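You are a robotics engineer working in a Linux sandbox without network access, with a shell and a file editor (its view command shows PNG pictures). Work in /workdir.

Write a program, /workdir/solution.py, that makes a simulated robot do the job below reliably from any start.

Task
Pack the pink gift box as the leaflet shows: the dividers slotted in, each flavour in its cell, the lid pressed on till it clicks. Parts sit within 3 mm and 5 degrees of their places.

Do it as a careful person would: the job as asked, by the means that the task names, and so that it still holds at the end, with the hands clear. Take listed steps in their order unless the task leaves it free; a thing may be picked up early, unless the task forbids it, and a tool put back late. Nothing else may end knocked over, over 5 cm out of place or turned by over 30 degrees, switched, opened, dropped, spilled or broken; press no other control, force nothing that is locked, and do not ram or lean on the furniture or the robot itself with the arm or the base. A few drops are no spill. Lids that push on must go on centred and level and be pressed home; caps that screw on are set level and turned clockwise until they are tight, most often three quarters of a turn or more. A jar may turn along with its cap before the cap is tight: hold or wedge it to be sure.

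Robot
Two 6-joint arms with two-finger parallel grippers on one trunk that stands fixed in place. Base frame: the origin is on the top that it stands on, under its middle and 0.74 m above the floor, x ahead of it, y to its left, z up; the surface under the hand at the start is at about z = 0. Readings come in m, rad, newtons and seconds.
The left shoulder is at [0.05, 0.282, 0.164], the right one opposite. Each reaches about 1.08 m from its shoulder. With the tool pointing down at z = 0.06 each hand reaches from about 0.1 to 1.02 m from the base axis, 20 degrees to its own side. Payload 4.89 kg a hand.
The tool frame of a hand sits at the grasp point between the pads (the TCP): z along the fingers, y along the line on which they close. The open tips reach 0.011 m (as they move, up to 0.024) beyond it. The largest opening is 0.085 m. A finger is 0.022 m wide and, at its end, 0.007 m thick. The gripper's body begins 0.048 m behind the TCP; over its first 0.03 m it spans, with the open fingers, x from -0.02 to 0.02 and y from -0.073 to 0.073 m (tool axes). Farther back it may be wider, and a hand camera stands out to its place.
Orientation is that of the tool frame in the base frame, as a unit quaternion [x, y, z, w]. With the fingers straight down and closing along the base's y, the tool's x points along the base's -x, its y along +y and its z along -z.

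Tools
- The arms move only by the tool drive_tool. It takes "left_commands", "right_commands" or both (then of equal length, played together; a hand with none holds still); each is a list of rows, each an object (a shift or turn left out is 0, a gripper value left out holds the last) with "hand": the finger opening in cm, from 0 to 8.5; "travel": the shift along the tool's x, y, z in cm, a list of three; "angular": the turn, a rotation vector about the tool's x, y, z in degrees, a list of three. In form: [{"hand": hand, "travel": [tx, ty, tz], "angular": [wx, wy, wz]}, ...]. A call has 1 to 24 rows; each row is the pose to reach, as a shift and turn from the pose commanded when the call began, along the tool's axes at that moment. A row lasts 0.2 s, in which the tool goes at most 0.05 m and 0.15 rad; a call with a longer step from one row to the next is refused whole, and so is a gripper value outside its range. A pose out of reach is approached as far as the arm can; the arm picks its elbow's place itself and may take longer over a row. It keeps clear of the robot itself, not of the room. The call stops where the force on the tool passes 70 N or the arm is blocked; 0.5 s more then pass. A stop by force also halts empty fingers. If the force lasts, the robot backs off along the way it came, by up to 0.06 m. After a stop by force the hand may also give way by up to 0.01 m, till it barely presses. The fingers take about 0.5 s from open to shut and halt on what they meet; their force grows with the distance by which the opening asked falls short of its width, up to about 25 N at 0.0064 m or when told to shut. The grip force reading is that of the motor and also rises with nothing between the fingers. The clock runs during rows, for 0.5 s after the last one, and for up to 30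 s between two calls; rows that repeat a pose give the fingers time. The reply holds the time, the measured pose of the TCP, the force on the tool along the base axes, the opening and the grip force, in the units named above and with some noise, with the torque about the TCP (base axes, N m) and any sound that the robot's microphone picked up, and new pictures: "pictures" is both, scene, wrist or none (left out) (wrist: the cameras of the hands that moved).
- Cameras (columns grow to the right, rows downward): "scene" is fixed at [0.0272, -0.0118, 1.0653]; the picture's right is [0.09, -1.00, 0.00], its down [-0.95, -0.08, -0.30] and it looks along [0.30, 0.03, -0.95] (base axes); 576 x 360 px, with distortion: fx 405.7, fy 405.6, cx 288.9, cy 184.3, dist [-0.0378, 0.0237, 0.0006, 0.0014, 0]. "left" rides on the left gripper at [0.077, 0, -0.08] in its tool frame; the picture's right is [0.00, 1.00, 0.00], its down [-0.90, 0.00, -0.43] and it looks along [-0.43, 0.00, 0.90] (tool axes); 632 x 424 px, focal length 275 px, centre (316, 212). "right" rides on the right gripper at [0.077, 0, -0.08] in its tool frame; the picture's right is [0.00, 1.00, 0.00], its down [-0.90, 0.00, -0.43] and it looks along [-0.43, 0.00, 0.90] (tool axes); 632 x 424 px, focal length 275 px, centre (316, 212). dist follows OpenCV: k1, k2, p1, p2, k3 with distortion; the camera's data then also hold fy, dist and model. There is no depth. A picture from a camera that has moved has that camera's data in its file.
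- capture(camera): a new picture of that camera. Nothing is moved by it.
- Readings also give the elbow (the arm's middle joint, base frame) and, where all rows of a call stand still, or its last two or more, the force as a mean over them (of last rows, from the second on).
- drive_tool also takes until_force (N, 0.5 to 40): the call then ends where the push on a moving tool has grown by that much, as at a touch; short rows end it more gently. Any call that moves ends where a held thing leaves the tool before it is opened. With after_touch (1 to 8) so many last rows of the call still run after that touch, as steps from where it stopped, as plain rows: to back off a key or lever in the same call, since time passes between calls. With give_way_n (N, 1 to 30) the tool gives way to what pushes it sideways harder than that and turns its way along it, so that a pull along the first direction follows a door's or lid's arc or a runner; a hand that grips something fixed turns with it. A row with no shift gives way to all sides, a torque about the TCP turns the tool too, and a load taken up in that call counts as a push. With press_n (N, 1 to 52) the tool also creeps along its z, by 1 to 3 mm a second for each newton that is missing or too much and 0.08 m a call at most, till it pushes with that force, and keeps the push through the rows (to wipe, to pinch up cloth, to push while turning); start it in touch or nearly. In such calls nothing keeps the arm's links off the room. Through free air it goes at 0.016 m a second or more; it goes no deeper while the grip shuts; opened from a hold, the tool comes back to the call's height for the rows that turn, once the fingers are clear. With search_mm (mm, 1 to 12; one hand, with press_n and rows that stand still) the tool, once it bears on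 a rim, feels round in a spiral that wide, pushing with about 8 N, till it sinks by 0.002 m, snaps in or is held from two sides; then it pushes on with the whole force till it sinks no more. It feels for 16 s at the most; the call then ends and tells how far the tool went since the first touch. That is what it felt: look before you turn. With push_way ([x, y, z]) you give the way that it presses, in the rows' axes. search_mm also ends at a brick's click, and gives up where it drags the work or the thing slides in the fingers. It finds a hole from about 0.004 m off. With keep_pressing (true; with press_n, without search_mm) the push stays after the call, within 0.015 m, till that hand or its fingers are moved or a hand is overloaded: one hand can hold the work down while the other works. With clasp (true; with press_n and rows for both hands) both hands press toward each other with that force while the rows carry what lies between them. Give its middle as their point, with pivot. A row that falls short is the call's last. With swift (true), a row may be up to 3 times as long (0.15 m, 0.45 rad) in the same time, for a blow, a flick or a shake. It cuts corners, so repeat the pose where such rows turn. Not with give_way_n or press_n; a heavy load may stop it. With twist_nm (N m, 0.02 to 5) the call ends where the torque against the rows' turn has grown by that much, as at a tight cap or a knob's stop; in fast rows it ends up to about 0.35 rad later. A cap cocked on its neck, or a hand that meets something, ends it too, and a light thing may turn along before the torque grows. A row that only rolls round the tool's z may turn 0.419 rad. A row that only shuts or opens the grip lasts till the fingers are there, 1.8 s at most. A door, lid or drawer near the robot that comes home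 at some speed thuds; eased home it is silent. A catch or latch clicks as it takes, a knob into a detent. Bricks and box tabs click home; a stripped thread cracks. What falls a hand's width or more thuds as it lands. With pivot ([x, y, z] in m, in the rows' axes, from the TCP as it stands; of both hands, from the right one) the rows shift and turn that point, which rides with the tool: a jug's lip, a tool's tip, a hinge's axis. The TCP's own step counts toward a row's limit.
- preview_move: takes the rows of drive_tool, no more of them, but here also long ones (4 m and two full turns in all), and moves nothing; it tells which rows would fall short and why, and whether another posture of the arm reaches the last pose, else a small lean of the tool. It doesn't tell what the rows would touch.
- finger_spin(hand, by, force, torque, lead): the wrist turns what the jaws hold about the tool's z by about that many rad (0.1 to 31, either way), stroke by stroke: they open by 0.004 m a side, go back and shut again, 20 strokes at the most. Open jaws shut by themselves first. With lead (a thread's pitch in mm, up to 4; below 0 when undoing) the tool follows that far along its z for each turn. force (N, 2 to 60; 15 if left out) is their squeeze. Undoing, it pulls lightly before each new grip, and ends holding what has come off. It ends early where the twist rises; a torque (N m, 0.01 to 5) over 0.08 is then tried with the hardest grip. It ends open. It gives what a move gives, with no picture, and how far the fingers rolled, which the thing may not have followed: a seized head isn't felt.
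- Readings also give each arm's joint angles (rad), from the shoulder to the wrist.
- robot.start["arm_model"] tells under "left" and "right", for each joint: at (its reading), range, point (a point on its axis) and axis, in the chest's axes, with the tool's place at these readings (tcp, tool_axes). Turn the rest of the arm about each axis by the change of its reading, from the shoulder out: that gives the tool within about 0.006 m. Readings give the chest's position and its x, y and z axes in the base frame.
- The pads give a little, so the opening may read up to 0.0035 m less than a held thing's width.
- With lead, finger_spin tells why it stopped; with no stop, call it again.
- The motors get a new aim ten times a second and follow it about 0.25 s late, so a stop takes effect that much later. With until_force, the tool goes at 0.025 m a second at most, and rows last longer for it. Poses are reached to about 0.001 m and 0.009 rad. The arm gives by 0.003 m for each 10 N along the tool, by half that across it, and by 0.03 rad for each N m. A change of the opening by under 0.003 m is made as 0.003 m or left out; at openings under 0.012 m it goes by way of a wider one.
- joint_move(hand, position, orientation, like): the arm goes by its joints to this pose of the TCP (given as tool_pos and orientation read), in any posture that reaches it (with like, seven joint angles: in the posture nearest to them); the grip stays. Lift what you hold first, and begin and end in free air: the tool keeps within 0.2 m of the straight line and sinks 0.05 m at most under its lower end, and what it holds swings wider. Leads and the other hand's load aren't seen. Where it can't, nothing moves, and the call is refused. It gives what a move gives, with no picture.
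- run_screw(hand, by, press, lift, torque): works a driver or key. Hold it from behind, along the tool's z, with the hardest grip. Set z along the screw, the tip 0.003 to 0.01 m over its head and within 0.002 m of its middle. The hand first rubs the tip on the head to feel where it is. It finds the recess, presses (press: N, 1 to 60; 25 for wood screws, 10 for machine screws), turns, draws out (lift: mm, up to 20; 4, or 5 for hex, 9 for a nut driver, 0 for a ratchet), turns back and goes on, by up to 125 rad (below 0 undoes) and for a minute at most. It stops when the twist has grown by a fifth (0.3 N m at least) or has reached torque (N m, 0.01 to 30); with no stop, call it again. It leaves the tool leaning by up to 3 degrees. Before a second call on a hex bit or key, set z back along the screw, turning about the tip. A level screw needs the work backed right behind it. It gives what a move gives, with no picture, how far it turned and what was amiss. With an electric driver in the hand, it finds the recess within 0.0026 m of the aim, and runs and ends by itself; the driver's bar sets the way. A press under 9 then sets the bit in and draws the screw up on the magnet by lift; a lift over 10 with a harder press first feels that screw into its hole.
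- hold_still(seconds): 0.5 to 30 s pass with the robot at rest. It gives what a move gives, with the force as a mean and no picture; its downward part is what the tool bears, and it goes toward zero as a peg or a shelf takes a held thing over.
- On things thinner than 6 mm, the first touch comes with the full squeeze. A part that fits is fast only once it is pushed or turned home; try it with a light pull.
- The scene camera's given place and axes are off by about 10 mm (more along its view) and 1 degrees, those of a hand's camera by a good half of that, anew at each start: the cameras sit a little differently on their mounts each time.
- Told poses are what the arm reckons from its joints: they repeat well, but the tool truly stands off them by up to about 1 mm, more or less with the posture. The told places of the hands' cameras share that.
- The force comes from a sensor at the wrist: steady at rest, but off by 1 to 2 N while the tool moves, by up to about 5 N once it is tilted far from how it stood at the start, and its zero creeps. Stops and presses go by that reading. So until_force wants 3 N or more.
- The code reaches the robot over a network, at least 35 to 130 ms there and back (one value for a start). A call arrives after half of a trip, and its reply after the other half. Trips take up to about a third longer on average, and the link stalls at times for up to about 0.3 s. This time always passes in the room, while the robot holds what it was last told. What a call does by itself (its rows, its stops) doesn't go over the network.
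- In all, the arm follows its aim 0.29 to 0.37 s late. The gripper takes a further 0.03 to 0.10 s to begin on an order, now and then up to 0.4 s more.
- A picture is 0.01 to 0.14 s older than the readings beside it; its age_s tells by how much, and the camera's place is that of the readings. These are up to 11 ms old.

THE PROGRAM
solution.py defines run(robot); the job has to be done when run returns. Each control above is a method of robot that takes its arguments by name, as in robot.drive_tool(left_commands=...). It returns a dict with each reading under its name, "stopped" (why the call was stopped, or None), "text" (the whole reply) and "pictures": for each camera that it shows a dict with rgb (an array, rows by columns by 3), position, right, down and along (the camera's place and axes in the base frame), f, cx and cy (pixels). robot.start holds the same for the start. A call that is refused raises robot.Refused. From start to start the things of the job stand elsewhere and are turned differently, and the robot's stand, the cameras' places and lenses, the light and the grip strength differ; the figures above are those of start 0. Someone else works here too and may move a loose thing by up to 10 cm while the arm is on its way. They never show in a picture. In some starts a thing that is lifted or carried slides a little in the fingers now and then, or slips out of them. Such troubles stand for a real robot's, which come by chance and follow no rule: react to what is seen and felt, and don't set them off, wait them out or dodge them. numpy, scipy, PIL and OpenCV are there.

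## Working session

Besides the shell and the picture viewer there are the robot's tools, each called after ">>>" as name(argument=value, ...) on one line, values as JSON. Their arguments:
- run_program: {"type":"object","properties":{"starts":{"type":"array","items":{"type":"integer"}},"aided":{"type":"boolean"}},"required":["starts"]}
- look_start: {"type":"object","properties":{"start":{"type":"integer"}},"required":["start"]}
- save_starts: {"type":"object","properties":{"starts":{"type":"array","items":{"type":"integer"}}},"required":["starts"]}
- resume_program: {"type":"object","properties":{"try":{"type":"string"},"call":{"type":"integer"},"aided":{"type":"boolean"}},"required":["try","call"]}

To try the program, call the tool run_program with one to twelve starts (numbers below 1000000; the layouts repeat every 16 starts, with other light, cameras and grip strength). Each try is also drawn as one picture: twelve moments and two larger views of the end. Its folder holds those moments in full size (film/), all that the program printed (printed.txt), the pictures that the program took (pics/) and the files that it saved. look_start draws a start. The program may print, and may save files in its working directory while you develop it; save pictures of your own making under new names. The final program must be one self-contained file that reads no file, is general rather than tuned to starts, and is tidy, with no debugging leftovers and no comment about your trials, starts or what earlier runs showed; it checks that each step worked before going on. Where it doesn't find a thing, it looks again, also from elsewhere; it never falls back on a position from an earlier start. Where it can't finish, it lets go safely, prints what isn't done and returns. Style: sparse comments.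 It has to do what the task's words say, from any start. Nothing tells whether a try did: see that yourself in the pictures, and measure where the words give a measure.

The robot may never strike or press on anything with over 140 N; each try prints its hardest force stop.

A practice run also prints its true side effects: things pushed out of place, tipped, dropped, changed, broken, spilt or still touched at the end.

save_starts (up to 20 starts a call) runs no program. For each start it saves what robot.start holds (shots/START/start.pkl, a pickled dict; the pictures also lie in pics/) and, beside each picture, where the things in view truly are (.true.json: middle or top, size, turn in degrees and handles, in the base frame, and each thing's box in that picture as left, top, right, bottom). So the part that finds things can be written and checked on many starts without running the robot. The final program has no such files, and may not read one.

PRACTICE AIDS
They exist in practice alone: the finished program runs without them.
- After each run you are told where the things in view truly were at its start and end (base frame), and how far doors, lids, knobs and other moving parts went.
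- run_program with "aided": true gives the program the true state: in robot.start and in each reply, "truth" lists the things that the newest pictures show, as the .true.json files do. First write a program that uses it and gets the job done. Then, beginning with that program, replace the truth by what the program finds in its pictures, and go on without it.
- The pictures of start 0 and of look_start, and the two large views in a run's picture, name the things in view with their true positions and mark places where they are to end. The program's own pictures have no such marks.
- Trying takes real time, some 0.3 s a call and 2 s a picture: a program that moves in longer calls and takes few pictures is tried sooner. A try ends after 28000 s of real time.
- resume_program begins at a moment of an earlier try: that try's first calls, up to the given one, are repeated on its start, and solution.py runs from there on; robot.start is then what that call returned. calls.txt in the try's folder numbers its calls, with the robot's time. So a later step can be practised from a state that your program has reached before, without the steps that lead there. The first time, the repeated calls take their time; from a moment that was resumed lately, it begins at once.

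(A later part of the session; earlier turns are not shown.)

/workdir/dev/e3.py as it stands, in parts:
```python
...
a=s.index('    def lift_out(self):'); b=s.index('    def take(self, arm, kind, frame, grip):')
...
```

>>> run_program(starts=[99,100,101,102,103,104,105,106,107,108,109,111])

```text
start 99: the program ran to its end; ended at 723 s after 480 calls; force stops 0; side effects: none; picture: runs/039_start99/film.png
truly, at the start (base frame, m): pink gift box middle [0.282, 0.069, 0.023], turned 5.0 degrees; short teal divider middle [0.364, -0.072, 0.02], turned 151.0 degrees; long white divider middle [0.095, 0.086, 0.02], turned -75.0 degrees; pandan filled cracker middle [0.295, 0.311, 0.039], turned -94.0 degrees; vanilla filled cracker middle [0.352, 0.306, 0.039], turned -94.0 degrees; chocolate filled cracker middle [0.237, 0.315, 0.039], turned -94.0 degrees; pandan filled cracker middle [0.288, 0.215, 0.039], turned -94.0 degrees; vanilla filled cracker middle [0.346, 0.211, 0.039], turned -94.0 degrees; chocolate filled cracker middle [0.23, 0.219, 0.039], turned -94.0 degrees; clear gift box lid middle [0.452, -0.279, 0.032], turned -169.0 degrees; gift box leaflet middle [0.574, 0.03, 0.133], turned -90.0 degrees; cracker rack middle [0.291, 0.263, 0.012], turned -94.0 degrees
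truly, at the end (base frame, m): pink gift box middle [0.282, 0.07, 0.023], turned 5.0 degrees; short teal divider middle [0.282, 0.07, 0.024], turned 95.0 degrees; long white divider middle [0.281, 0.088, 0.024], turned 5.0 degrees; long white divider middle [0.284, 0.051, 0.024], turned 5.0 degrees; pandan filled cracker middle [0.318, 0.11, 0.035], turned -175.0 degrees; chocolate filled cracker middle [0.247, 0.03, 0.035], turned -175.0 degrees; pandan filled cracker middle [0.244, 0.067, 0.035], turned -175.0 degrees; vanilla filled cracker middle [0.241, 0.103, 0.035], turned -175.0 degrees; chocolate filled cracker middle [0.32, 0.073, 0.035], turned -175.0 degrees; snack box tuck flap middle [0.329, -0.69, 0.248], turned to 0.0 degrees (shut 90.0, open 0.0); snack box lid middle [0.329, -0.69, 0.143], turned to 0.0 degrees (shut 90.0, open 0.0); snack box left lid wing middle [0.329, -0.565, 0.146], turned to 0.0 degrees (shut 90.0, open 0.0); snack box right lid wing middle [0.329, -0.814, 0.146], turned to 0.0 degrees (shut 90.0, open 0.0); snack box back wall middle [0.329, -0.69, 0.036], turned to 90.0 degrees (shut 90.0, open 0.0); snack box left wall top middle [0.255, -0.586, 0.071], turned to 90.0 degrees (shut 90.0, open 0.0); snack box right wall top middle [0.255, -0.794, 0.071], turned to 90.0 degrees (shut 90.0, open 0.0)
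truly, parts that move: snack box tuck flap turns from 90 (shut) to 0 (open) degrees: 0 at the start, 0 to 0 on the way, 0 at the end; snack box lid turns from 90 (shut) to 0 (open) degrees: 0 at the start, 0 to 0 on the way, 0 at the end; snack box left lid wing turns from 90 (shut) to 0 (open) degrees: 0 at the start, 0 to 0 on the way, 0 at the end; snack box right lid wing turns from 90 (shut) to 0 (open) degrees: 0 at the start, 0 to 0 on the way, 0 at the end; snack box back wall turns from 90 (shut) to 0 (open) degrees: 90 at the start, 90 to 90 on the way, 90 at the end; snack box left outer wall turns from 90 (shut) to 0 (open) degrees: 89.6 at the start, 89.6 to 89.6 on the way, 89.6 at the end; snack box left wall top turns from 90 (shut) to 0 (open) degrees: 90 at the start, 90 to 90 on the way, 90 at the end; snack box right wall top turns from 90 (shut) to 0 (open) degrees: 90 at the start, 90 to 90 on the way, 90 at the end
white: the fingers did not get it
vanilla: it slipped out of the fingers

start 100: the program ran to its end; ended at 649 s after 434 calls; force stops 0; side effects: none; picture: runs/039_start100/film.png
truly, at the start (base frame, m): pink gift box middle [0.179, -0.05, 0.023], turned 180.0 degrees; short teal divider middle [0.449, 0.003, 0.02], turned -42.0 degrees; long white divider middle [0.069, -0.229, 0.02], turned 112.0 degrees; long white divider middle [0.324, -0.063, 0.02], turned 59.0 degrees; pandan filled cracker middle [0.278, 0.228, 0.039], turned -56.0 degrees; vanilla filled cracker middle [0.326, 0.261, 0.039], turned -56.0 degrees; chocolate filled cracker middle [0.23, 0.196, 0.039], turned -56.0 degrees; pandan filled cracker middle [0.332, 0.149, 0.039], turned -56.0 degrees; vanilla filled cracker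 middle [0.38, 0.182, 0.039], turned -56.0 degrees; chocolate filled cracker middle [0.284, 0.116, 0.039], turned -56.0 degrees; clear gift box lid middle [0.419, -0.321, 0.032], turned 88.0 degrees; gift box leaflet middle [0.608, -0.091, 0.133], turned -90.0 degrees; divider rack middle [0.275, -0.295, 0.01], turned -90.0 degrees; drink middle [0.395, -0.515, 0.02], turned -90.0 degrees; cracker rack middle [0.305, 0.189, 0.012], turned -56.0 degrees
truly, at the end (base frame, m): pink gift box middle [0.179, -0.051, 0.023], turned 180.0 degrees; short teal divider middle [0.179, -0.051, 0.024], turned -90.0 degrees; long white divider middle [0.18, -0.069, 0.024], turned 180.0 degrees; long white divider middle [0.179, -0.032, 0.024], turned 180.0 degrees; pandan filled cracker middle [0.14, -0.087, 0.035], turned 180.0 degrees; vanilla filled cracker middle [0.141, -0.014, 0.035], turned 180.0 degrees; chocolate filled cracker middle [0.141, -0.051, 0.035], turned 179.0 degrees; pandan filled cracker middle [0.218, -0.051, 0.035], turned 180.0 degrees; vanilla filled cracker middle [0.217, -0.088, 0.035], turned 180.0 degrees; chocolate filled cracker middle [0.218, -0.014, 0.035], turned 180.0 degrees; clear gift box lid middle [0.179, -0.051, 0.066], turned 0.0 degrees; snack box tuck flap middle [0.379, -0.79, 0.248], turned to 0.0 degrees (shut 90.0, open 0.0); snack box left lid wing middle [0.379, -0.665, 0.146], turned to 0.0 degrees (shut 90.0, open 0.0); snack box lid middle [0.379, -0.79, 0.143], turned to 0.0 degrees (shut 90.0, open 0.0); snack box right lid wing middle [0.379, -0.915, 0.146], turned to 0.0 degrees (shut 90.0, open 0.0); snack box left wall top middle [0.305, -0.686, 0.071], turned to 90.0 degrees (shut 90.0, open 0.0)
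truly, parts that move: snack box lid turns from 90 (shut) to 0 (open) degrees: 0 at the start, 0 to 0 on the way, 0 at the end; snack box right lid wing turns from 90 (shut) to 0 (open) degrees: 0 at the start, 0 to 0 on the way, 0 at the end; snack box left outer wall turns from 90 (shut) to 0 (open) degrees: 89.6 at the start, 89.6 to 89.6 on the way, 89.6 at the end; snack box back wall turns from 90 (shut) to 0 (open) degrees: 90 at the start, 90 to 90 on the way, 90 at the end; snack box left lid wing turns from 90 (shut) to 0 (open) degrees: 0 at the start, 0 to 0 on the way, 0 at the end; snack box tuck flap turns from 90 (shut) to 0 (open) degrees: 0 at the start, 0 to 0 on the way, 0 at the end; snack box left wall top turns from 90 (shut) to 0 (open) degrees: 90 at the start, 90 to 90 on the way, 90 at the end

start 101: the program ran to its end; ended at 620 s after 439 calls; force stops 0; side effects: none; picture: runs/039_start101/film.png
truly, at the start (base frame, m): pink gift box middle [0.41, 0.016, 0.023], turned 117.0 degrees; short teal divider middle [0.182, 0.037, 0.02], turned 27.0 degrees; long white divider middle [0.286, -0.235, 0.028], turned -95.0 degrees; long white divider middle [0.098, -0.095, 0.02], turned 103.0 degrees; pandan filled cracker middle [0.217, 0.284, 0.039], turned -97.0 degrees; vanilla filled cracker middle [0.274, 0.277, 0.039], turned -97.0 degrees; chocolate filled cracker middle [0.159, 0.291, 0.039], turned -97.0 degrees; pandan filled cracker middle [0.205, 0.189, 0.039], turned -97.0 degrees; vanilla filled cracker middle [0.263, 0.182, 0.039], turned -97.0 degrees; chocolate filled cracker middle [0.148, 0.196, 0.039], turned -97.0 degrees; clear gift box lid middle [0.436, -0.219, 0.032], turned -92.0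 degrees; gift box leaflet middle [0.616, 0.068, 0.133], turned -90.0 degrees; divider rack middle [0.286, -0.235, 0.01], turned -95.0 degrees; drink middle [0.395, -0.415, 0.02], turned -90.0 degrees
truly, at the end (base frame, m): pink gift box middle [0.408, 0.016, 0.023], turned 117.0 degrees; short teal divider middle [0.408, 0.016, 0.024], turned 27.0 degrees; long white divider middle [0.391, 0.008, 0.024], turned -63.0 degrees; long white divider middle [0.424, 0.024, 0.024], turned 117.0 degrees; pandan filled cracker middle [0.356, 0.034, 0.035], turned -63.0 degrees; vanilla filled cracker middle [0.392, -0.035, 0.035], turned -62.0 degrees; chocolate filled cracker middle [0.458, -0.002, 0.035], turned -64.0 degrees; pandan filled cracker middle [0.424, -0.018, 0.035], turned -63.0 degrees; vanilla filled cracker middle [0.423, 0.068, 0.035], turned -63.0 degrees; chocolate filled cracker middle [0.39, 0.05, 0.035], turned -63.0 degrees; clear gift box lid middle [0.408, 0.016, 0.066], turned -64.0 degrees; snack box tuck flap middle [0.379, -0.69, 0.248], turned to 0.0 degrees (shut 90.0, open 0.0); snack box lid middle [0.379, -0.69, 0.143], turned to 0.0 degrees (shut 90.0, open 0.0); snack box left lid wing middle [0.379, -0.565, 0.146], turned to 0.0 degrees (shut 90.0, open 0.0); snack box right lid wing middle [0.379, -0.815, 0.146], turned to 0.0 degrees (shut 90.0, open 0.0); snack box left wall top middle [0.305, -0.586, 0.071], turned to 90.0 degrees (shut 90.0, open 0.0)
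truly, parts that move: snack box tuck flap turns from 90 (shut) to 0 (open) degrees: 0 at the start, 0 to 0 on the way, 0 at the end; snack box lid turns from 90 (shut) to 0 (open) degrees: 0 at the start, 0 to 0 on the way, 0 at the end; snack box left lid wing turns from 90 (shut) to 0 (open) degrees: 0 at the start, 0 to 0 on the way, 0 at the end; snack box right lid wing turns from 90 (shut) to 0 (open) degrees: 0 at the start, 0 to 0 on the way, 0 at the end; snack box left wall top turns from 90 (shut) to 0 (open) degrees: 90 at the start, 90 to 90 on the way, 90 at the end

start 102: the program ran to its end; ended at 861 s after 558 calls; force stops 0; side effects: none; picture: runs/039_start102/film.png
truly, at the start (base frame, m): pink gift box middle [0.339, -0.036, 0.023], turned -7.0 degrees; short teal divider middle [0.121, -0.053, 0.02], turned -112.0 degrees; long white divider middle [0.378, -0.165, 0.02], turned 164.0 degrees; long white divider middle [0.13, -0.187, 0.02], turned 39.0 degrees; pandan filled cracker middle [0.26, 0.22, 0.039], turned -73.0 degrees; vanilla filled cracker middle [0.316, 0.237, 0.039], turned -73.0 degrees; chocolate filled cracker middle [0.205, 0.203, 0.039], turned -73.0 degrees; pandan filled cracker middle [0.288, 0.129, 0.039], turned -73.0 degrees; vanilla filled cracker middle [0.344, 0.145, 0.039], turned -73.0 degrees; chocolate filled cracker middle [0.233, 0.112, 0.039], turned -73.0 degrees; clear gift box lid middle [0.499, -0.345, 0.032], turned 100.0 degrees; gift box leaflet middle [0.584, -0.021, 0.133], turned -94.0 degrees; divider rack middle [0.275, -0.295, 0.01], turned -90.0 degrees; snack box left lid wing middle [0.379, -0.665, 0.146], turned to 0.0 degrees (shut 90.0, open 0.0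)
truly, at the end (base frame, m): pink gift box middle [0.344, -0.037, 0.023], turned -8.0 degrees; short teal divider middle [0.344, -0.037, 0.024], turned -97.0 degrees; long white divider middle [0.346, -0.019, 0.024], turned 173.0 degrees; long white divider middle [0.341, -0.056, 0.024], turned -8.0 degrees; pandan filled cracker middle [0.301, -0.068, 0.035], turned 172.0 degrees; vanilla filled cracker middle [0.378, -0.079, 0.035], turned 173.0 degrees; chocolate filled cracker middle [0.306, -0.032, 0.035], turned 172.0 degrees; pandan filled cracker middle [0.383, -0.042, 0.035], turned 173.0 degrees; vanilla filled cracker middle [0.312, 0.005, 0.035], turned 172.0 degrees; chocolate filled cracker middle [0.387, -0.006, 0.035], turned 172.0 degrees; clear gift box lid middle [0.344, -0.037, 0.066], turned -8.0 degrees; snack box tuck flap middle [0.379, -0.79, 0.248], turned to 0.0 degrees (shut 90.0, open 0.0); snack box left lid wing middle [0.379, -0.665, 0.146], turned to 0.0 degrees (shut 90.0, open 0.0); snack box lid middle [0.379, -0.79, 0.143], turned to 0.0 degrees (shut 90.0, open 0.0); snack box right lid wing middle [0.379, -0.914, 0.146], turned to 0.0 degrees (shut 90.0, open 0.0); snack box left wall top middle [0.305, -0.686, 0.071], turned to 90.0 degrees (shut 90.0, open 0.0)
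truly, parts that move: snack box left lid wing turns from 90 (shut) to 0 (open) degrees: 0 at the start, 0 to 0 on the way, 0 at the end; snack box tuck flap turns from 90 (shut) to 0 (open) degrees: 0 at the start, 0 to 0 on the way, 0 at the end; snack box lid turns from 90 (shut) to 0 (open) degrees: 0 at the start, 0 to 0 on the way, 0 at the end; snack box right lid wing turns from 90 (shut) to 0 (open) degrees: 0 at the start, 0 to 0 on the way, 0 at the end; snack box left wall top turns from 90 (shut) to 0 (open) degrees: 90 at the start, 90 to 90 on the way, 90 at the end
vanilla: it slipped out of the fingers
vanilla: it slipped out of the fingers
vanilla: it slipped out of the fingers
lid: it slipped out of the fingers

start 103: the program ran to its end; ended at 685 s after 442 calls; force stops 0; side effects: none; picture: runs/039_start103/film.png
truly, at the start (base frame, m): pink gift box middle [0.202, -0.082, 0.023], turned -62.0 degrees; short teal divider middle [0.091, -0.252, 0.02], turned -146.0 degrees; long white divider middle [0.389, -0.147, 0.02], turned -165.0 degrees; long white divider middle [0.334, -0.299, 0.028], turned -92.0 degrees; pandan filled cracker middle [0.286, 0.233, 0.039], turned -64.0 degrees; vanilla filled cracker middle [0.338, 0.259, 0.039], turned -64.0 degrees; chocolate filled cracker middle [0.234, 0.208, 0.039], turned -64.0 degrees; pandan filled cracker middle [0.329, 0.147, 0.039], turned -64.0 degrees; vanilla filled cracker middle [0.381, 0.173, 0.039], turned -64.0 degrees; chocolate filled cracker middle [0.277, 0.122, 0.039], turned -64.0 degrees; clear gift box lid middle [0.435, -0.295, 0.032], turned -90.0 degrees; gift box leaflet middle [0.61, -0.058, 0.133], turned -90.0 degrees; cracker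 rack middle [0.307, 0.19, 0.012], turned -64.0 degrees; divider rack middle [0.294, -0.297, 0.01], turned -92.0 degrees
truly, at the end (base frame, m): pink gift box middle [0.203, -0.083, 0.023], turned -63.0 degrees; short teal divider middle [0.203, -0.083, 0.024], turned -153.0 degrees; long white divider middle [0.187, -0.092, 0.024], turned 117.0 degrees; long white divider middle [0.219, -0.074, 0.024], turned 117.0 degrees; pandan filled cracker middle [0.153, -0.066, 0.035], turned 117.0 degrees; vanilla filled cracker middle [0.218, -0.031, 0.035], turned -62.0 degrees; chocolate filled cracker middle [0.254, -0.1, 0.035], turned 117.0 degrees; pandan filled cracker middle [0.222, -0.117, 0.035], turned 117.0 degrees; vanilla filled cracker middle [0.189, -0.134, 0.035], turned 117.0 degrees; chocolate filled cracker middle [0.186, -0.048, 0.035], turned 117.0 degrees; clear gift box lid middle [0.203, -0.083, 0.066], turned 117.0 degrees; snack box tuck flap middle [0.379, -0.79, 0.248], turned to 0.0 degrees (shut 90.0, open 0.0); snack box left lid wing middle [0.379, -0.665, 0.146], turned to 0.0 degrees (shut 90.0, open 0.0); snack box lid middle [0.379, -0.79, 0.143], turned to 0.0 degrees (shut 90.0, open 0.0); snack box right lid wing middle [0.379, -0.915, 0.146], turned to 0.0 degrees (shut 90.0, open 0.0); snack box left wall top middle [0.305, -0.686, 0.071], turned to 90.0 degrees (shut 90.0, open 0.0)
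truly, parts that move: snack box left lid wing turns from 90 (shut) to 0 (open) degrees: 0 at the start, 0 to 0 on the way, 0 at the end; snack box tuck flap turns from 90 (shut) to 0 (open) degrees: 0 at the start, 0 to 0 on the way, 0 at the end; snack box lid turns from 90 (shut) to 0 (open) degrees: 0 at the start, 0 to 0 on the way, 0 at the end; snack box right lid wing turns from 90 (shut) to 0 (open) degrees: 0 at the start, 0 to 0 on the way, 0 at the end; snack box left wall top turns from 90 (shut) to 0 (open) degrees: 90 at the start, 90 to 90 on the way, 90 at the end

start 104: the program ran to its end; ended at 630 s after 452 calls; force stops 0; side effects: none; picture: runs/039_start104/film.png
truly, at the start (base frame, m): pink gift box middle [0.416, 0.01, 0.023], turned -8.0 degrees; short teal divider middle [0.191, 0.035, 0.02], turned -65.0 degrees; long white divider middle [0.28, -0.03, 0.02], turned -78.0 degrees; long white divider middle [0.194, -0.121, 0.025], turned -77.0 degrees; pandan filled cracker middle [0.236, 0.276, 0.039], turned -67.0 degrees; vanilla filled cracker middle [0.29, 0.299, 0.039], turned -67.0 degrees; chocolate filled cracker middle [0.183, 0.254, 0.039], turned -67.0 degrees; pandan filled cracker middle [0.274, 0.188, 0.039], turned -67.0 degrees; vanilla filled cracker middle [0.327, 0.211, 0.039], turned -67.0 degrees; chocolate filled cracker middle [0.22, 0.165, 0.039], turned -67.0 degrees; clear gift box lid middle [0.43, -0.27, 0.032], turned -83.0 degrees; gift box leaflet middle [0.624, -0.02, 0.133], turned -90.0 degrees; cracker rack middle [0.255, 0.232, 0.012], turned -67.0 degrees
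truly, at the end (base frame, m): pink gift box middle [0.417, 0.008, 0.023], turned -8.0 degrees; short teal divider middle [0.417, 0.008, 0.024], turned -98.0 degrees; long white divider middle [0.42, 0.026, 0.024], turned -8.0 degrees; long white divider middle [0.414, -0.01, 0.024], turned -8.0 degrees; pandan filled cracker middle [0.374, -0.022, 0.035], turned -8.0 degrees; vanilla filled cracker middle [0.45, -0.034, 0.035], turned 172.0 degrees; chocolate filled cracker middle [0.379, 0.013, 0.035], turned -8.0 degrees; pandan filled cracker middle [0.455, 0.003, 0.035], turned -8.0 degrees; vanilla filled cracker middle [0.384, 0.05, 0.035], turned -8.0 degrees; chocolate filled cracker middle [0.46, 0.039, 0.035], turned -8.0 degrees; clear gift box lid middle [0.417, 0.008, 0.066], turned -8.0 degrees; snack box tuck flap middle [0.379, -0.74, 0.248], turned to 0.0 degrees (shut 90.0, open 0.0); snack box left lid wing middle [0.379, -0.615, 0.146], turned to 0.0 degrees (shut 90.0, open 0.0); snack box lid middle [0.379, -0.74, 0.143], turned to 0.0 degrees (shut 90.0, open 0.0); snack box right lid wing middle [0.379, -0.865, 0.146], turned to 0.0 degrees (shut 90.0, open 0.0); snack box left wall top middle [0.305, -0.636, 0.071], turned to 90.0 degrees (shut 90.0, open 0.0)
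truly, parts that move: snack box left lid wing turns from 90 (shut) to 0 (open) degrees: 0 at the start, 0 to 0 on the way, 0 at the end; snack box left wall top turns from 90 (shut) to 0 (open) degrees: 90 at the start, 90 to 90 on the way, 90 at the end; snack box left outer wall turns from 90 (shut) to 0 (open) degrees: 89.6 at the start, 89.6 to 89.6 on the way, 89.6 at the end; snack box tuck flap turns from 90 (shut) to 0 (open) degrees: 0 at the start, 0 to 0 on the way, 0 at the end; snack box lid turns from 90 (shut) to 0 (open) degrees: 0 at the start, 0 to 0 on the way, 0 at the end; snack box right lid wing turns from 90 (shut) to 0 (open) degrees: 0 at the start, 0 to 0 on the way, 0 at the end

start 105: the program ran to its end; ended at 911 s after 572 calls; force stops 0; side effects: none; picture: runs/039_start105/film.png
truly, at the start (base frame, m): pink gift box middle [0.244, -0.001, 0.023], turned 54.0 degrees; short teal divider middle [0.129, -0.25, 0.02], turned 144.0 degrees; long white divider middle [0.302, -0.145, 0.02], turned 167.0 degrees; long white divider middle [0.437, -0.127, 0.02], turned -59.0 degrees; pandan filled cracker middle [0.242, 0.271, 0.039], turned -86.0 degrees; vanilla filled cracker middle [0.3, 0.275, 0.039], turned -86.0 degrees; chocolate filled cracker middle [0.184, 0.267, 0.039], turned -86.0 degrees; pandan filled cracker middle [0.249, 0.175, 0.039], turned -86.0 degrees; vanilla filled cracker middle [0.307, 0.179, 0.039], turned -86.0 degrees; chocolate filled cracker middle [0.191, 0.171, 0.039], turned -86.0 degrees; clear gift box lid middle [0.519, -0.323, 0.032], turned -2.0 degrees; gift box leaflet middle [0.601, 0.011, 0.133], turned -89.0 degrees; cracker rack middle [0.245, 0.223,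 0.012], turned -86.0 degrees
truly, at the end (base frame, m): pink gift box middle [0.243, 0.0, 0.023], turned 53.0 degrees; short teal divider middle [0.243, 0.0, 0.024], turned 143.0 degrees; long white divider middle [0.258, -0.01, 0.024], turned 53.0 degrees; long white divider middle [0.229, 0.012, 0.024], turned -127.0 degrees; pandan filled cracker middle [0.236, 0.052, 0.035], turned -127.0 degrees; vanilla filled cracker middle [0.191, -0.008, 0.035], turned -127.0 degrees; chocolate filled cracker middle [0.25, -0.051, 0.035], turned -126.0 degrees; pandan filled cracker middle [0.22, -0.03, 0.035], turned -127.0 degrees; vanilla filled cracker middle [0.295, 0.009, 0.035], turned -127.0 degrees; clear gift box lid middle [0.243, 0.0, 0.066], turned 53.0 degrees; snack box tuck flap middle [0.379, -0.74, 0.248], turned to 0.0 degrees (shut 90.0, open 0.0); snack box left lid wing middle [0.379, -0.615, 0.146], turned to 0.0 degrees (shut 90.0, open 0.0); snack box lid middle [0.379, -0.74, 0.143], turned to 0.0 degrees (shut 90.0, open 0.0); snack box right lid wing middle [0.379, -0.865, 0.146], turned to 0.0 degrees (shut 90.0, open 0.0); snack box left wall top middle [0.305, -0.636, 0.071], turned to 90.0 degrees (shut 90.0, open 0.0); snack box back wall middle [0.379, -0.74, 0.036], turned to 90.0 degrees (shut 90.0, open 0.0)
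truly, parts that move: snack box left lid wing turns from 90 (shut) to 0 (open) degrees: 0 at the start, 0 to 0 on the way, 0 at the end; snack box tuck flap turns from 90 (shut) to 0 (open) degrees: 0 at the start, 0 to 0 on the way, 0 at the end; snack box lid turns from 90 (shut) to 0 (open) degrees: 0 at the start, 0 to 0 on the way, 0 at the end; snack box right lid wing turns from 90 (shut) to 0 (open) degrees: 0 at the start, 0 to 0 on the way, 0 at the end; snack box left wall top turns from 90 (shut) to 0 (open) degrees: 90 at the start, 90 to 90 on the way, 90 at the end; snack box back wall turns from 90 (shut) to 0 (open) degrees: 90 at the start, 90 to 90 on the way, 90 at the end
white: it cannot be set in with this grip
pandan: it slipped out of the fingers

start 106: the program ran to its end; ended at 725 s after 492 calls; force stops 0; side effects: none; picture: runs/039_start106/film.png
truly, at the start (base frame, m): pink gift box middle [0.119, 0.159, 0.023], turned 109.0 degrees; short teal divider middle [0.107, -0.051, 0.02], turned -142.0 degrees; long white divider middle [0.303, 0.15, 0.02], turned 157.0 degrees; long white divider middle [0.434, 0.147, 0.02], turned -117.0 degrees; pandan filled cracker middle [0.411, 0.424, 0.039], turned -96.0 degrees; vanilla filled cracker middle [0.469, 0.418, 0.039], turned -96.0 degrees; chocolate filled cracker middle [0.354, 0.431, 0.039], turned -96.0 degrees; pandan filled cracker middle [0.401, 0.329, 0.039], turned -96.0 degrees; vanilla filled cracker middle [0.458, 0.323, 0.039], turned -96.0 degrees; chocolate filled cracker middle [0.343, 0.335, 0.039], turned -96.0 degrees; clear gift box lid middle [0.426, -0.045, 0.032], turned 93.0 degrees; gift box leaflet middle [0.614, 0.174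, 0.133], turned -90.0 degrees; divider rack middle [0.275, -0.045, 0.01], turned -90.0 degrees; drink middle [0.395, -0.265, 0.02], turned -90.0 degrees; cracker rack middle [0.406, 0.377, 0.012], turned -96.0 degrees
truly, at the end (base frame, m): pink gift box middle [0.118, 0.159, 0.023], turned 109.0 degrees; short teal divider middle [0.118, 0.159, 0.024], turned -161.0 degrees; long white divider middle [0.101, 0.153, 0.024], turned 109.0 degrees; long white divider middle [0.135, 0.164, 0.024], turned -71.0 degrees; pandan filled cracker middle [0.131, 0.122, 0.035], turned 109.0 degrees; vanilla filled cracker middle [0.141, 0.206, 0.035], turned -71.0 degrees; chocolate filled cracker middle [0.106, 0.195, 0.035], turned -71.0 degrees; pandan filled cracker middle [0.071, 0.183, 0.035], turned -71.0 degrees; vanilla filled cracker middle [0.096, 0.109, 0.035], turned -71.0 degrees; chocolate filled cracker middle [0.166, 0.135, 0.035], turned -72.0 degrees; clear gift box lid middle [0.118, 0.159, 0.066], turned 109.0 degrees; snack box tuck flap middle [0.379, -0.54, 0.248], turned to 0.0 degrees (shut 90.0, open 0.0); snack box right lid wing middle [0.379, -0.665, 0.146], turned to 0.0 degrees (shut 90.0, open 0.0); snack box lid middle [0.379, -0.54, 0.143], turned to 0.0 degrees (shut 90.0, open 0.0); snack box right wall top middle [0.305, -0.644, 0.071], turned to 90.0 degrees (shut 90.0, open 0.0); snack box right outer wall middle [0.305, -0.646, 0.036], turned to 89.6 degrees (shut 90.0, open 0.0)
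truly, parts that move: snack box left outer wall turns from 90 (shut) to 0 (open) degrees: 89.6 at the start, 89.6 to 89.6 on the way, 89.6 at the end; snack box left lid wing turns from 90 (shut) to 0 (open) degrees: 0 at the start, 0 to 0 on the way, 0 at the end; snack box back wall turns from 90 (shut) to 0 (open) degrees: 90 at the start, 90 to 90 on the way, 90 at the end; snack box left wall top turns from 90 (shut) to 0 (open) degrees: 90 at the start, 90 to 90 on the way, 90 at the end; snack box tuck flap turns from 90 (shut) to 0 (open) degrees: 0 at the start, 0 to 0 on the way, 0 at the end; snack box lid turns from 90 (shut) to 0 (open) degrees: 0 at the start, 0 to 0 on the way, 0 at the end; snack box right lid wing turns from 90 (shut) to 0 (open) degrees: 0 at the start, 0 to 0 on the way, 0 at the end; snack box right wall top turns from 90 (shut) to 0 (open) degrees: 90 at the start, 90 to 90 on the way, 90 at the end
white: it slipped out of the fingers
chocolate: it slipped out of the fingers

start 107: the program ran to its end; ended at 682 s after 460 calls; force stops 0; side effects: none; picture: runs/039_start107/film.png
truly, at the start (base frame, m): pink gift box middle [0.369, 0.019, 0.023], turned 173.0 degrees; short teal divider middle [0.193, -0.057, 0.02], turned 83.0 degrees; long white divider middle [0.425, -0.124, 0.02], turned 157.0 degrees; long white divider middle [0.094, -0.145, 0.02], turned -100.0 degrees; pandan filled cracker middle [0.299, 0.281, 0.039], turned -69.0 degrees; vanilla filled cracker middle [0.353, 0.301, 0.039], turned -69.0 degrees; chocolate filled cracker middle [0.245, 0.26, 0.039], turned -69.0 degrees; pandan filled cracker middle [0.333, 0.191, 0.039], turned -69.0 degrees; vanilla filled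 cracker middle [0.387, 0.211, 0.039], turned -69.0 degrees; chocolate filled cracker middle [0.279, 0.17, 0.039], turned -69.0 degrees; clear gift box lid middle [0.512, -0.34, 0.032], turned -11.0 degrees; gift box leaflet middle [0.62, -0.033, 0.133], turned -89.0 degrees; divider rack middle [0.275, -0.245, 0.01], turned -90.0 degrees
truly, at the end (base frame, m): pink gift box middle [0.369, 0.022, 0.023], turned 173.0 degrees; short teal divider middle [0.369, 0.021, 0.024], turned 84.0 degrees; long white divider middle [0.367, 0.003, 0.024], turned 173.0 degrees; long white divider middle [0.371, 0.04, 0.024], turned 173.0 degrees; pandan filled cracker middle [0.327, -0.011, 0.035], turned -6.0 degrees; vanilla filled cracker middle [0.336, 0.062, 0.035], turned -6.0 degrees; chocolate filled cracker middle [0.331, 0.026, 0.035], turned -7.0 degrees; pandan filled cracker middle [0.407, 0.018, 0.035], turned -7.0 degrees; vanilla filled cracker middle [0.403, -0.019, 0.035], turned -7.0 degrees; chocolate filled cracker middle [0.412, 0.055, 0.035], turned -7.0 degrees; clear gift box lid middle [0.369, 0.022, 0.066], turned -7.0 degrees; snack box tuck flap middle [0.379, -0.74, 0.248], turned to 0.0 degrees (shut 90.0, open 0.0); snack box left lid wing middle [0.379, -0.615, 0.146], turned to 0.0 degrees (shut 90.0, open 0.0); snack box lid middle [0.379, -0.74, 0.143], turned to 0.0 degrees (shut 90.0, open 0.0); snack box right lid wing middle [0.379, -0.865, 0.146], turned to 0.0 degrees (shut 90.0, open 0.0); snack box left wall top middle [0.305, -0.636, 0.071], turned to 90.0 degrees (shut 90.0, open 0.0)
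truly, parts that move: snack box tuck flap turns from 90 (shut) to 0 (open) degrees: 0 at the start, 0 to 0 on the way, 0 at the end; snack box lid turns from 90 (shut) to 0 (open) degrees: 0 at the start, 0 to 0 on the way, 0 at the end; snack box right lid wing turns from 90 (shut) to 0 (open) degrees: 0 at the start, 0 to 0 on the way, 0 at the end; snack box right wall top turns from 90 (shut) to 0 (open) degrees: 90 at the start, 90 to 90 on the way, 90 at the end; snack box right inner wall turns from 90 (shut) to 0 (open) degrees: 90 at the start, 90 to 90 on the way, 90 at the end; snack box left lid wing turns from 90 (shut) to 0 (open) degrees: 0 at the start, 0 to 0 on the way, 0 at the end; snack box left wall top turns from 90 (shut) to 0 (open) degrees: 90 at the start, 90 to 90 on the way, 90 at the end
lid: it slipped out of the fingers

start 108: the program ran to its end; ended at 655 s after 444 calls; force stops 0; side effects: none; picture: runs/039_start108/film.png
truly, at the start (base frame, m): pink gift box middle [0.316, 0.074, 0.023], turned 90.0 degrees; short teal divider middle [0.11, 0.039, 0.02], turned 175.0 degrees; long white divider middle [0.076, -0.167, 0.02], turned -37.0 degrees; long white divider middle [0.218, 0.08, 0.02], turned -81.0 degrees; pandan filled cracker middle [0.216, 0.338, 0.039], turned -75.0 degrees; vanilla filled cracker middle [0.272, 0.353, 0.039], turned -75.0 degrees; pandan filled cracker middle [0.241, 0.245, 0.039], turned -75.0 degrees; vanilla filled cracker middle [0.297, 0.26, 0.039], turned -75.0 degrees; chocolate filled cracker middle [0.185, 0.23, 0.039], turned -75.0 degrees; clear gift box lid middle [0.491, -0.295, 0.032], turned 162.0 degrees; gift box leaflet middle [0.539, 0.061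, 0.133], turned -90.0 degrees; divider rack middle [0.225, -0.195, 0.01], turned -90.0 degrees
truly, at the end (base frame, m): pink gift box middle [0.319, 0.075, 0.023], turned 90.0 degrees; short teal divider middle [0.319, 0.075, 0.024], turned -180.0 degrees; long white divider middle [0.3, 0.074, 0.024], turned -90.0 degrees; long white divider middle [0.338, 0.075, 0.024], turned -89.0 degrees; pandan filled cracker middle [0.319, 0.036, 0.035], turned -90.0 degrees; vanilla filled cracker middle [0.356, 0.113, 0.035], turned -90.0 degrees; chocolate filled cracker middle [0.319, 0.113, 0.035], turned -89.0 degrees; pandan filled cracker middle [0.282, 0.113, 0.035], turned -90.0 degrees; vanilla filled cracker middle [0.282, 0.037, 0.035], turned -90.0 degrees; chocolate filled cracker middle [0.356, 0.037, 0.035], turned -90.0 degrees; clear gift box lid middle [0.319, 0.075, 0.066], turned 91.0 degrees; snack box tuck flap middle [0.329, -0.69, 0.248], turned to 0.0 degrees (shut 90.0, open 0.0); snack box lid middle [0.329, -0.69, 0.143], turned to 0.0 degrees (shut 90.0, open 0.0); snack box left lid wing middle [0.329, -0.565, 0.146], turned to 0.0 degrees (shut 90.0, open 0.0); snack box right lid wing middle [0.329, -0.815, 0.146], turned to 0.0 degrees (shut 90.0, open 0.0); snack box back wall middle [0.329, -0.69, 0.036], turned to 90.0 degrees (shut 90.0, open 0.0)
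truly, parts that move: snack box tuck flap turns from 90 (shut) to 0 (open) degrees: 0 at the start, 0 to 0 on the way, 0 at the end; snack box lid turns from 90 (shut) to 0 (open) degrees: 0 at the start, 0 to 0 on the way, 0 at the end; snack box right lid wing turns from 90 (shut) to 0 (open) degrees: 0 at the start, 0 to 0 on the way, 0 at the end; snack box back wall turns from 90 (shut) to 0 (open) degrees: 90 at the start, 90 to 90 on the way, 90 at the end; snack box right wall top turns from 90 (shut) to 0 (open) degrees: 90 at the start, 90 to 90 on the way, 90 at the end; snack box right inner wall turns from 90 (shut) to 0 (open) degrees: 90 at the start, 90 to 90 on the way, 90 at the end; snack box left lid wing turns from 90 (shut) to 0 (open) degrees: 0 at the start, 0 to 0 on the way, 0 at the end; snack box left outer wall turns from 90 (shut) to 0 (open) degrees: 89.6 at the start, 89.6 to 89.6 on the way, 89.6 at the end

start 109: the program ran to its end; ended at 819 s after 546 calls; force stops 0; side effects: none; picture: runs/039_start109/film.png
truly, at the start (base frame, m): pink gift box middle [0.136, -0.061, 0.023], turned -95.0 degrees; short teal divider middle [0.157, -0.269, 0.025], turned 25.0 degrees; long white divider middle [0.369, -0.135, 0.02], turned 156.0 degrees; long white divider middle [0.386, -0.021, 0.02], turned -130.0 degrees; pandan filled cracker middle [0.268, 0.208, 0.039], turned -97.0 degrees; vanilla filled cracker middle [0.326, 0.201, 0.039], turned -97.0 degrees; chocolate filled cracker middle [0.211, 0.215, 0.039], turned -97.0 degrees; pandan filled cracker middle [0.257, 0.113, 0.039], turned -97.0 degrees; vanilla filled cracker middle [0.314, 0.106, 0.039], turned -97.0 degrees; chocolate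 filled cracker middle [0.199, 0.12, 0.039], turned -97.0 degrees; clear gift box lid middle [0.425, -0.277, 0.032], turned -98.0 degrees; gift box leaflet middle [0.615, -0.103, 0.133], turned -89.0 degrees; cracker rack middle [0.262, 0.161, 0.012], turned -97.0 degrees
truly, at the end (base frame, m): pink gift box middle [0.14, -0.063, 0.023], turned -95.0 degrees; short teal divider middle [0.14, -0.063, 0.024], turned -5.0 degrees; long white divider middle [0.122, -0.061, 0.024], turned 85.0 degrees; long white divider middle [0.158, -0.065, 0.024], turned -95.0 degrees; pandan filled cracker middle [0.136, -0.101, 0.035], turned -95.0 degrees; vanilla filled cracker middle [0.18, -0.028, 0.035], turned -96.0 degrees; chocolate filled cracker middle [0.173, -0.103, 0.035], turned -95.0 degrees; pandan filled cracker middle [0.106, -0.021, 0.035], turned -95.0 degrees; vanilla filled cracker middle [0.099, -0.097, 0.035], turned -95.0 degrees; chocolate filled cracker middle [0.143, -0.025, 0.035], turned -95.0 degrees; clear gift box lid middle [0.14, -0.063, 0.066], turned -95.0 degrees; snack box tuck flap middle [0.379, -0.79, 0.248], turned to 0.0 degrees (shut 90.0, open 0.0); snack box left lid wing middle [0.379, -0.665, 0.146], turned to 0.0 degrees (shut 90.0, open 0.0); snack box left wall top middle [0.305, -0.686, 0.071], turned to 90.0 degrees (shut 90.0, open 0.0); snack box left outer wall middle [0.305, -0.684, 0.036], turned to 89.6 degrees (shut 90.0, open 0.0); pasty middle [0.347, -0.594, 0.011], turned -82.0 degrees
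truly, parts that move: snack box left lid wing turns from 90 (shut) to 0 (open) degrees: 0 at the start, 0 to 0 on the way, 0 at the end; snack box tuck flap turns from 90 (shut) to 0 (open) degrees: 0 at the start, 0 to 0 on the way, 0 at the end; snack box left wall top turns from 90 (shut) to 0 (open) degrees: 90 at the start, 90 to 90 on the way, 90 at the end; snack box left outer wall turns from 90 (shut) to 0 (open) degrees: 89.6 at the start, 89.6 to 89.6 on the way, 89.6 at the end
white: it does not sit in its place
lid: it slipped out of the fingers

start 111: the program ran to its end; ended at 613 s after 434 calls; force stops 0; side effects: none; picture: runs/039_start111/film.png
truly, at the start (base frame, m): pink gift box middle [0.281, 0.006, 0.023], turned 83.0 degrees; short teal divider middle [0.141, -0.057, 0.02], turned 4.0 degrees; long white divider middle [0.075, -0.236, 0.02], turned -61.0 degrees; long white divider middle [0.279, -0.211, 0.028], turned -88.0 degrees; pandan filled cracker middle [0.303, 0.278, 0.039], turned -55.0 degrees; vanilla filled cracker middle [0.351, 0.311, 0.039], turned -55.0 degrees; chocolate filled cracker middle [0.255, 0.245, 0.039], turned -55.0 degrees; pandan filled cracker middle [0.358, 0.199, 0.039], turned -55.0 degrees; vanilla filled cracker middle [0.405, 0.232, 0.039], turned -55.0 degrees; chocolate filled cracker middle [0.31, 0.166, 0.039], turned -55.0 degrees; clear gift box lid middle [0.393, -0.189, 0.032], turned -93.0 degrees; gift box leaflet middle [0.574, 0.03, 0.133], turned -90.0 degrees; divider rack middle [0.239, -0.212, 0.01], turned -88.0 degrees; cracker rack middle [0.33, 0.239, 0.012], turned -55.0 degrees
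truly, at the end (base frame, m): pink gift box middle [0.282, 0.005, 0.023], turned 83.0 degrees; short teal divider middle [0.282, 0.005, 0.024], turned -7.0 degrees; long white divider middle [0.264, 0.007, 0.024], turned -97.0 degrees; long white divider middle [0.3, 0.002, 0.024], turned -97.0 degrees; pandan filled cracker middle [0.277, -0.033, 0.035], turned -97.0 degrees; vanilla filled cracker middle [0.323, 0.038, 0.035], turned -97.0 degrees; chocolate filled cracker middle [0.286, 0.042, 0.035], turned -97.0 degrees; pandan filled cracker middle [0.249, 0.048, 0.035], turned -97.0 degrees; vanilla filled cracker middle [0.241, -0.028, 0.035], turned -97.0 degrees; chocolate filled cracker middle [0.314, -0.038, 0.035], turned -97.0 degrees; clear gift box lid middle [0.282, 0.005, 0.066], turned -97.0 degrees; snack box tuck flap middle [0.329, -0.69, 0.248], turned to 0.0 degrees (shut 90.0, open 0.0); snack box lid middle [0.329, -0.69, 0.143], turned to 0.0 degrees (shut 90.0, open 0.0); snack box left lid wing middle [0.329, -0.565, 0.146], turned to 0.0 degrees (shut 90.0, open 0.0); snack box right lid wing middle [0.329, -0.815, 0.146], turned to 0.0 degrees (shut 90.0, open 0.0); snack box back wall middle [0.329, -0.69, 0.036], turned to 90.0 degrees (shut 90.0, open 0.0)
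truly, parts that move: snack box tuck flap turns from 90 (shut) to 0 (open) degrees: 0 at the start, 0 to 0 on the way, 0 at the end; snack box lid turns from 90 (shut) to 0 (open) degrees: 0 at the start, 0 to 0 on the way, 0 at the end; snack box right lid wing turns from 90 (shut) to 0 (open) degrees: 0 at the start, 0 to 0 on the way, 0 at the end; snack box right wall top turns from 90 (shut) to 0 (open) degrees: 90 at the start, 90 to 90 on the way, 90 at the end; snack box right inner wall turns from 90 (shut) to 0 (open) degrees: 90 at the start, 90 to 90 on the way, 90 at the end; snack box left lid wing turns from 90 (shut) to 0 (open) degrees: 0 at the start, 0 to 0 on the way, 0 at the end; snack box back wall turns from 90 (shut) to 0 (open) degrees: 90 at the start, 90 to 90 on the way, 90 at the end
```

View /workdir/runs/039_start99/film.png

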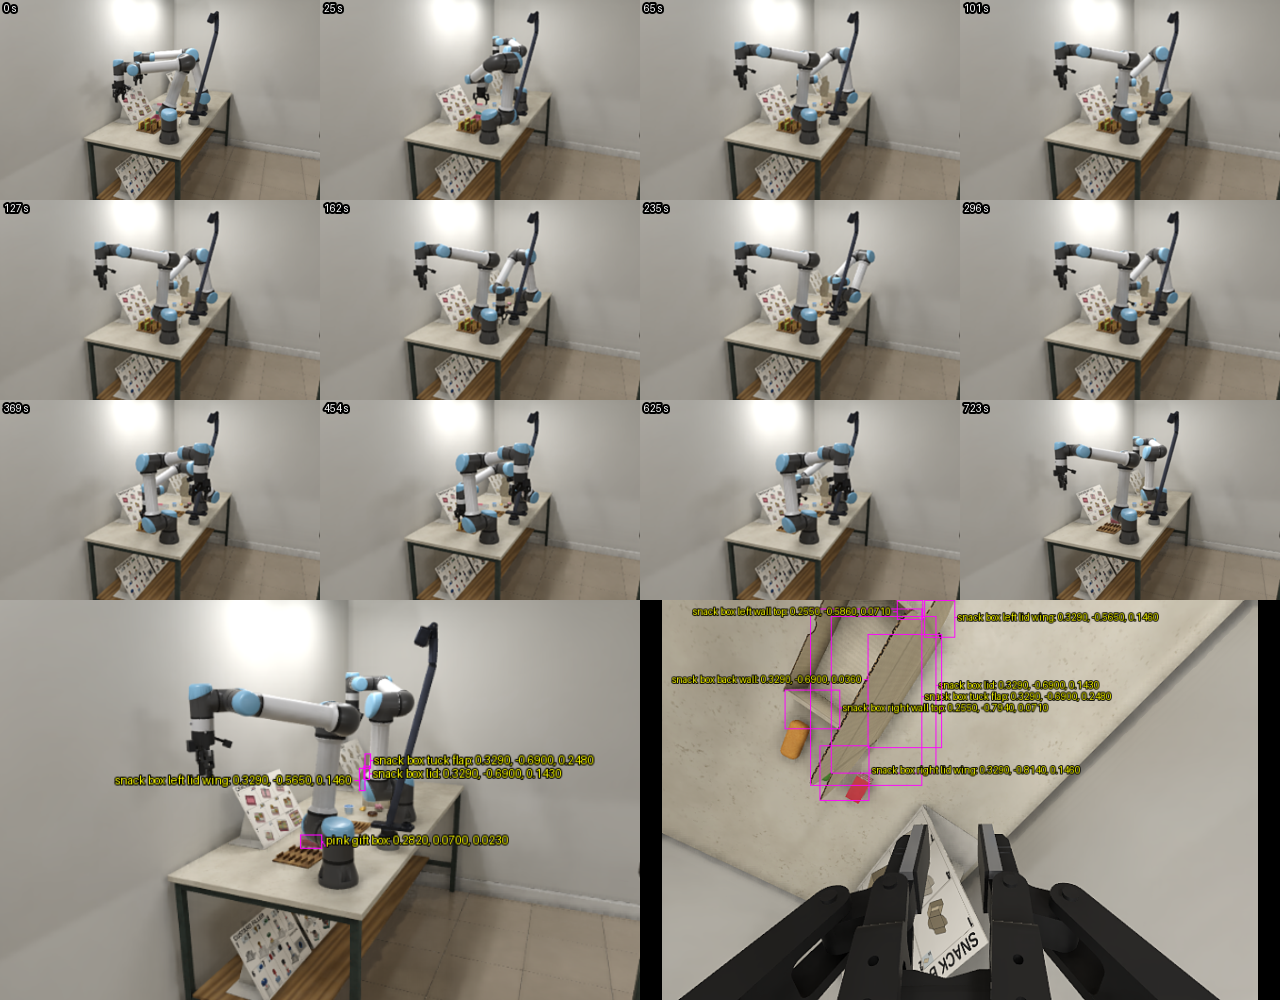

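View /workdir/runs/039_start105/film.png

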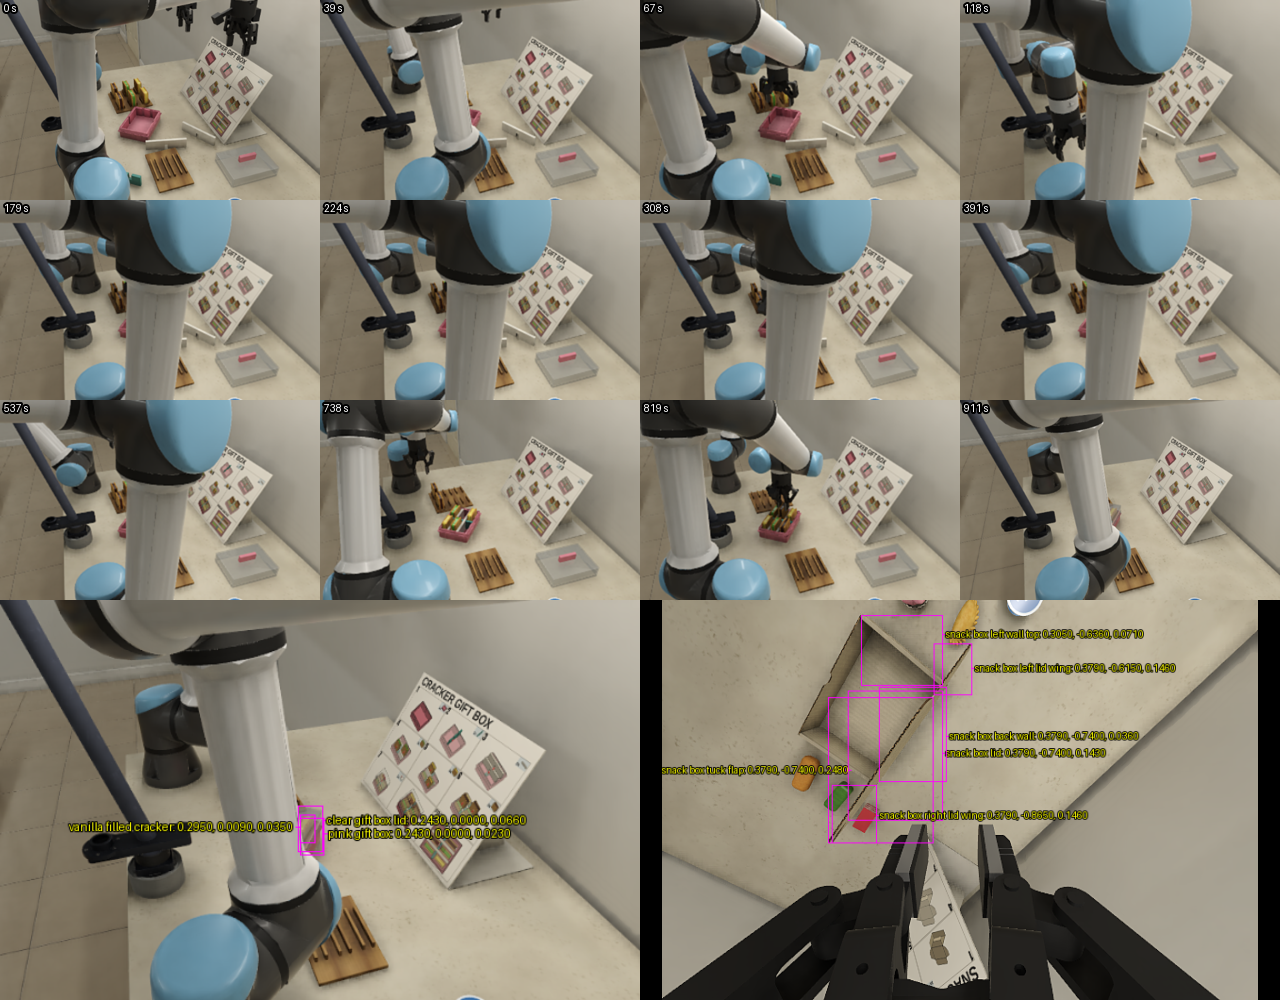

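```bash
cd /workdir; for d in runs/039_start*; do echo "--- $d: $(cat $d/printed.txt | tr '\n' ';')"; done; ls runs/039_start99 runs/039_start99/film; ls runs/039_start99/pics | tail -8; tail -25 runs/039_start99/calls.txt | cut -c1-220; cat dev/off.py | head -30
```

```text
--- runs/039_start100: 
--- runs/039_start101: 
--- runs/039_start102: vanilla: it slipped out of the fingers;vanilla: it slipped out of the fingers;vanilla: it slipped out of the fingers;lid: it slipped out of the fingers;
--- runs/039_start103: 
--- runs/039_start104: 
--- runs/039_start105: white: it cannot be set in with this grip;pandan: it slipped out of the fingers;
--- runs/039_start106: white: it slipped out of the fingers;chocolate: it slipped out of the fingers;
--- runs/039_start107: lid: it slipped out of the fingers;
--- runs/039_start108: 
--- runs/039_start109: white: it does not sit in its place;lid: it slipped out of the fingers;
--- runs/039_start111: 
--- runs/039_start99: white: the fingers did not get it;vanilla: it slipped out of the fingers;
runs/039_start99:
calls.txt
film
film.png
pics
printed.txt
solution.py

runs/039_start99/film:
00_0s.png
01_25s.png
02_65s.png
03_101s.png
04_127s.png
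05_162s.png
06_235s.png
07_296s.png
08_369s.png
09_454s.png
10_625s.png
11_723s.png
492_right.json
492_right.png
494_right.json
494_right.png
520_right.json
520_right.png
523_right.json
523_right.png
456 689.4 s drive_tool
457 690.7 s drive_tool
458 692.1 s drive_tool
459 693.4 s drive_tool
460 694.8 s drive_tool
461 696.1 s drive_tool
462 697.5 s drive_tool
463 698.8 s drive_tool
464 700.1 s drive_tool
465 701.5 s drive_tool
466 702.8 s drive_tool
467 704.2 s drive_tool
468 706.1 s drive_tool
469 707.5 s drive_tool
470 708.8 s drive_tool
471 710.2 s drive_tool
472 710.2 s capture
473 710.3 s preview_move
474 711.6 s drive_tool
475 711.7 s capture
476 712.0 s preview_move
477 716.5 s drive_tool
478 716.6 s preview_move
479 721.5 s drive_tool
480 722.8 s drive_tool
from v import *
import json,io,contextlib
def off_pics(run,openings=None):
    ref=pickle.load(open('/workdir/runs/016_start7/log.pkl','rb')); mounts={l['side']:l['mount'] for l in ref}; del ref
    arms={k:types.SimpleNamespace(mount=mounts[k],lens=np.eye(4),calibrated=False,side=k) for k in mounts}
    class Lazy(dict):
        def __missing__(s,n):
            f=glob.glob(f'/workdir/runs/{run}/pics/{n:03d}_*t.png')[0]; shot=json.load(open(f[:-3]+'json')); shot['rgb']=cv2.imread(f)[...,::-1].copy()
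            p=Picture(arms[f[:-4].split('_')[-1]],shot,0.085); p.raw=shot['rgb']; s[n]=p; return p
    P=Lazy(); N=sorted({int(os.path.basename(f).split('_')[0]) for f in glob.glob(f'/workdir/runs/{run}/pics/*t.png')})[1:]
    return arms,P,N
def off_cal(arms,P,N,box):
    for side in arms:
        Q=[P[n] for n in N[:17] if P[n].arm.side==side][:8]
        b=fit(SHAPES['box'],box,Q,ON_TABLE,(20,12,8,4),calibrate=True)[0]; arms[side].calibrated=True
        b,q=fit(SHAPES['box'],b,Q,ON_TABLE,(4,3,2),calibrate=True); print(side,q,b[:2,3]*1000,arms[side].lens[:3,3]*1000,np.degrees(rotvec(arms[side].lens)))
def sheet(P,ns,crop=(156,476,60,380),size=320,cols=4):
    ims=[]
    for n in ns:
        im=cv2.resize(P[n].raw[crop[2]:crop[3],crop[0]:crop[1]],(size,size),interpolation=cv2.INTER_CUBIC); cv2.putText(im,str(n),(2,16),0,0.6,(0,0,255),2); ims.append(im)
    while len(ims)%cols: ims.append(ims[0]*0)
    cv2.imwrite('/tmp/a.png',np.vstack([np.hstack(ims[i:i+cols]) for i in range(0,len(ims),cols)])[...,::-1])
def timeline(run,N,lo,hi):
    L=[l.split() for l in open(f'/workdir/runs/{run}/calls.txt')]; it=iter(N); out=[]; t0=0; cur=0
    for l in L:
        t=float(l[1])
        if l[3].startswith('cap'):
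            cur=next(it,0); s='[%d/%s]'%(cur,l[0])
        elif l[3].startswith('pre'): s=''
        else: s='%.1f'%(t-t0)
```

```bash
cd /workdir; cat > dev/k93.py <<'E'
import cv2,glob,os,sys,numpy as np
rows=[]
for run in sys.argv[1:]:
    F=sorted(glob.glob(f'/workdir/runs/{run}/pics/*t.png'),key=lambda f:int(os.path.basename(f).split('_')[0]))
    ims=[]
    for f in (F[-4],F[-2],F[-1]):
        im=cv2.resize(cv2.imread(f)[20:340,130:500],None,fx=1.4,fy=1.4,interpolation=cv2.INTER_CUBIC); cv2.putText(im,run[4:]+' '+os.path.basename(f),(4,18),0,0.6,(0,0,255),2); ims.append(im)
    rows.append(np.hstack(ims))
cv2.imwrite('/tmp/a.png',np.vstack(rows))
E
python dev/k93.py 039_start99 039_start105
```

```text
(no output)
```

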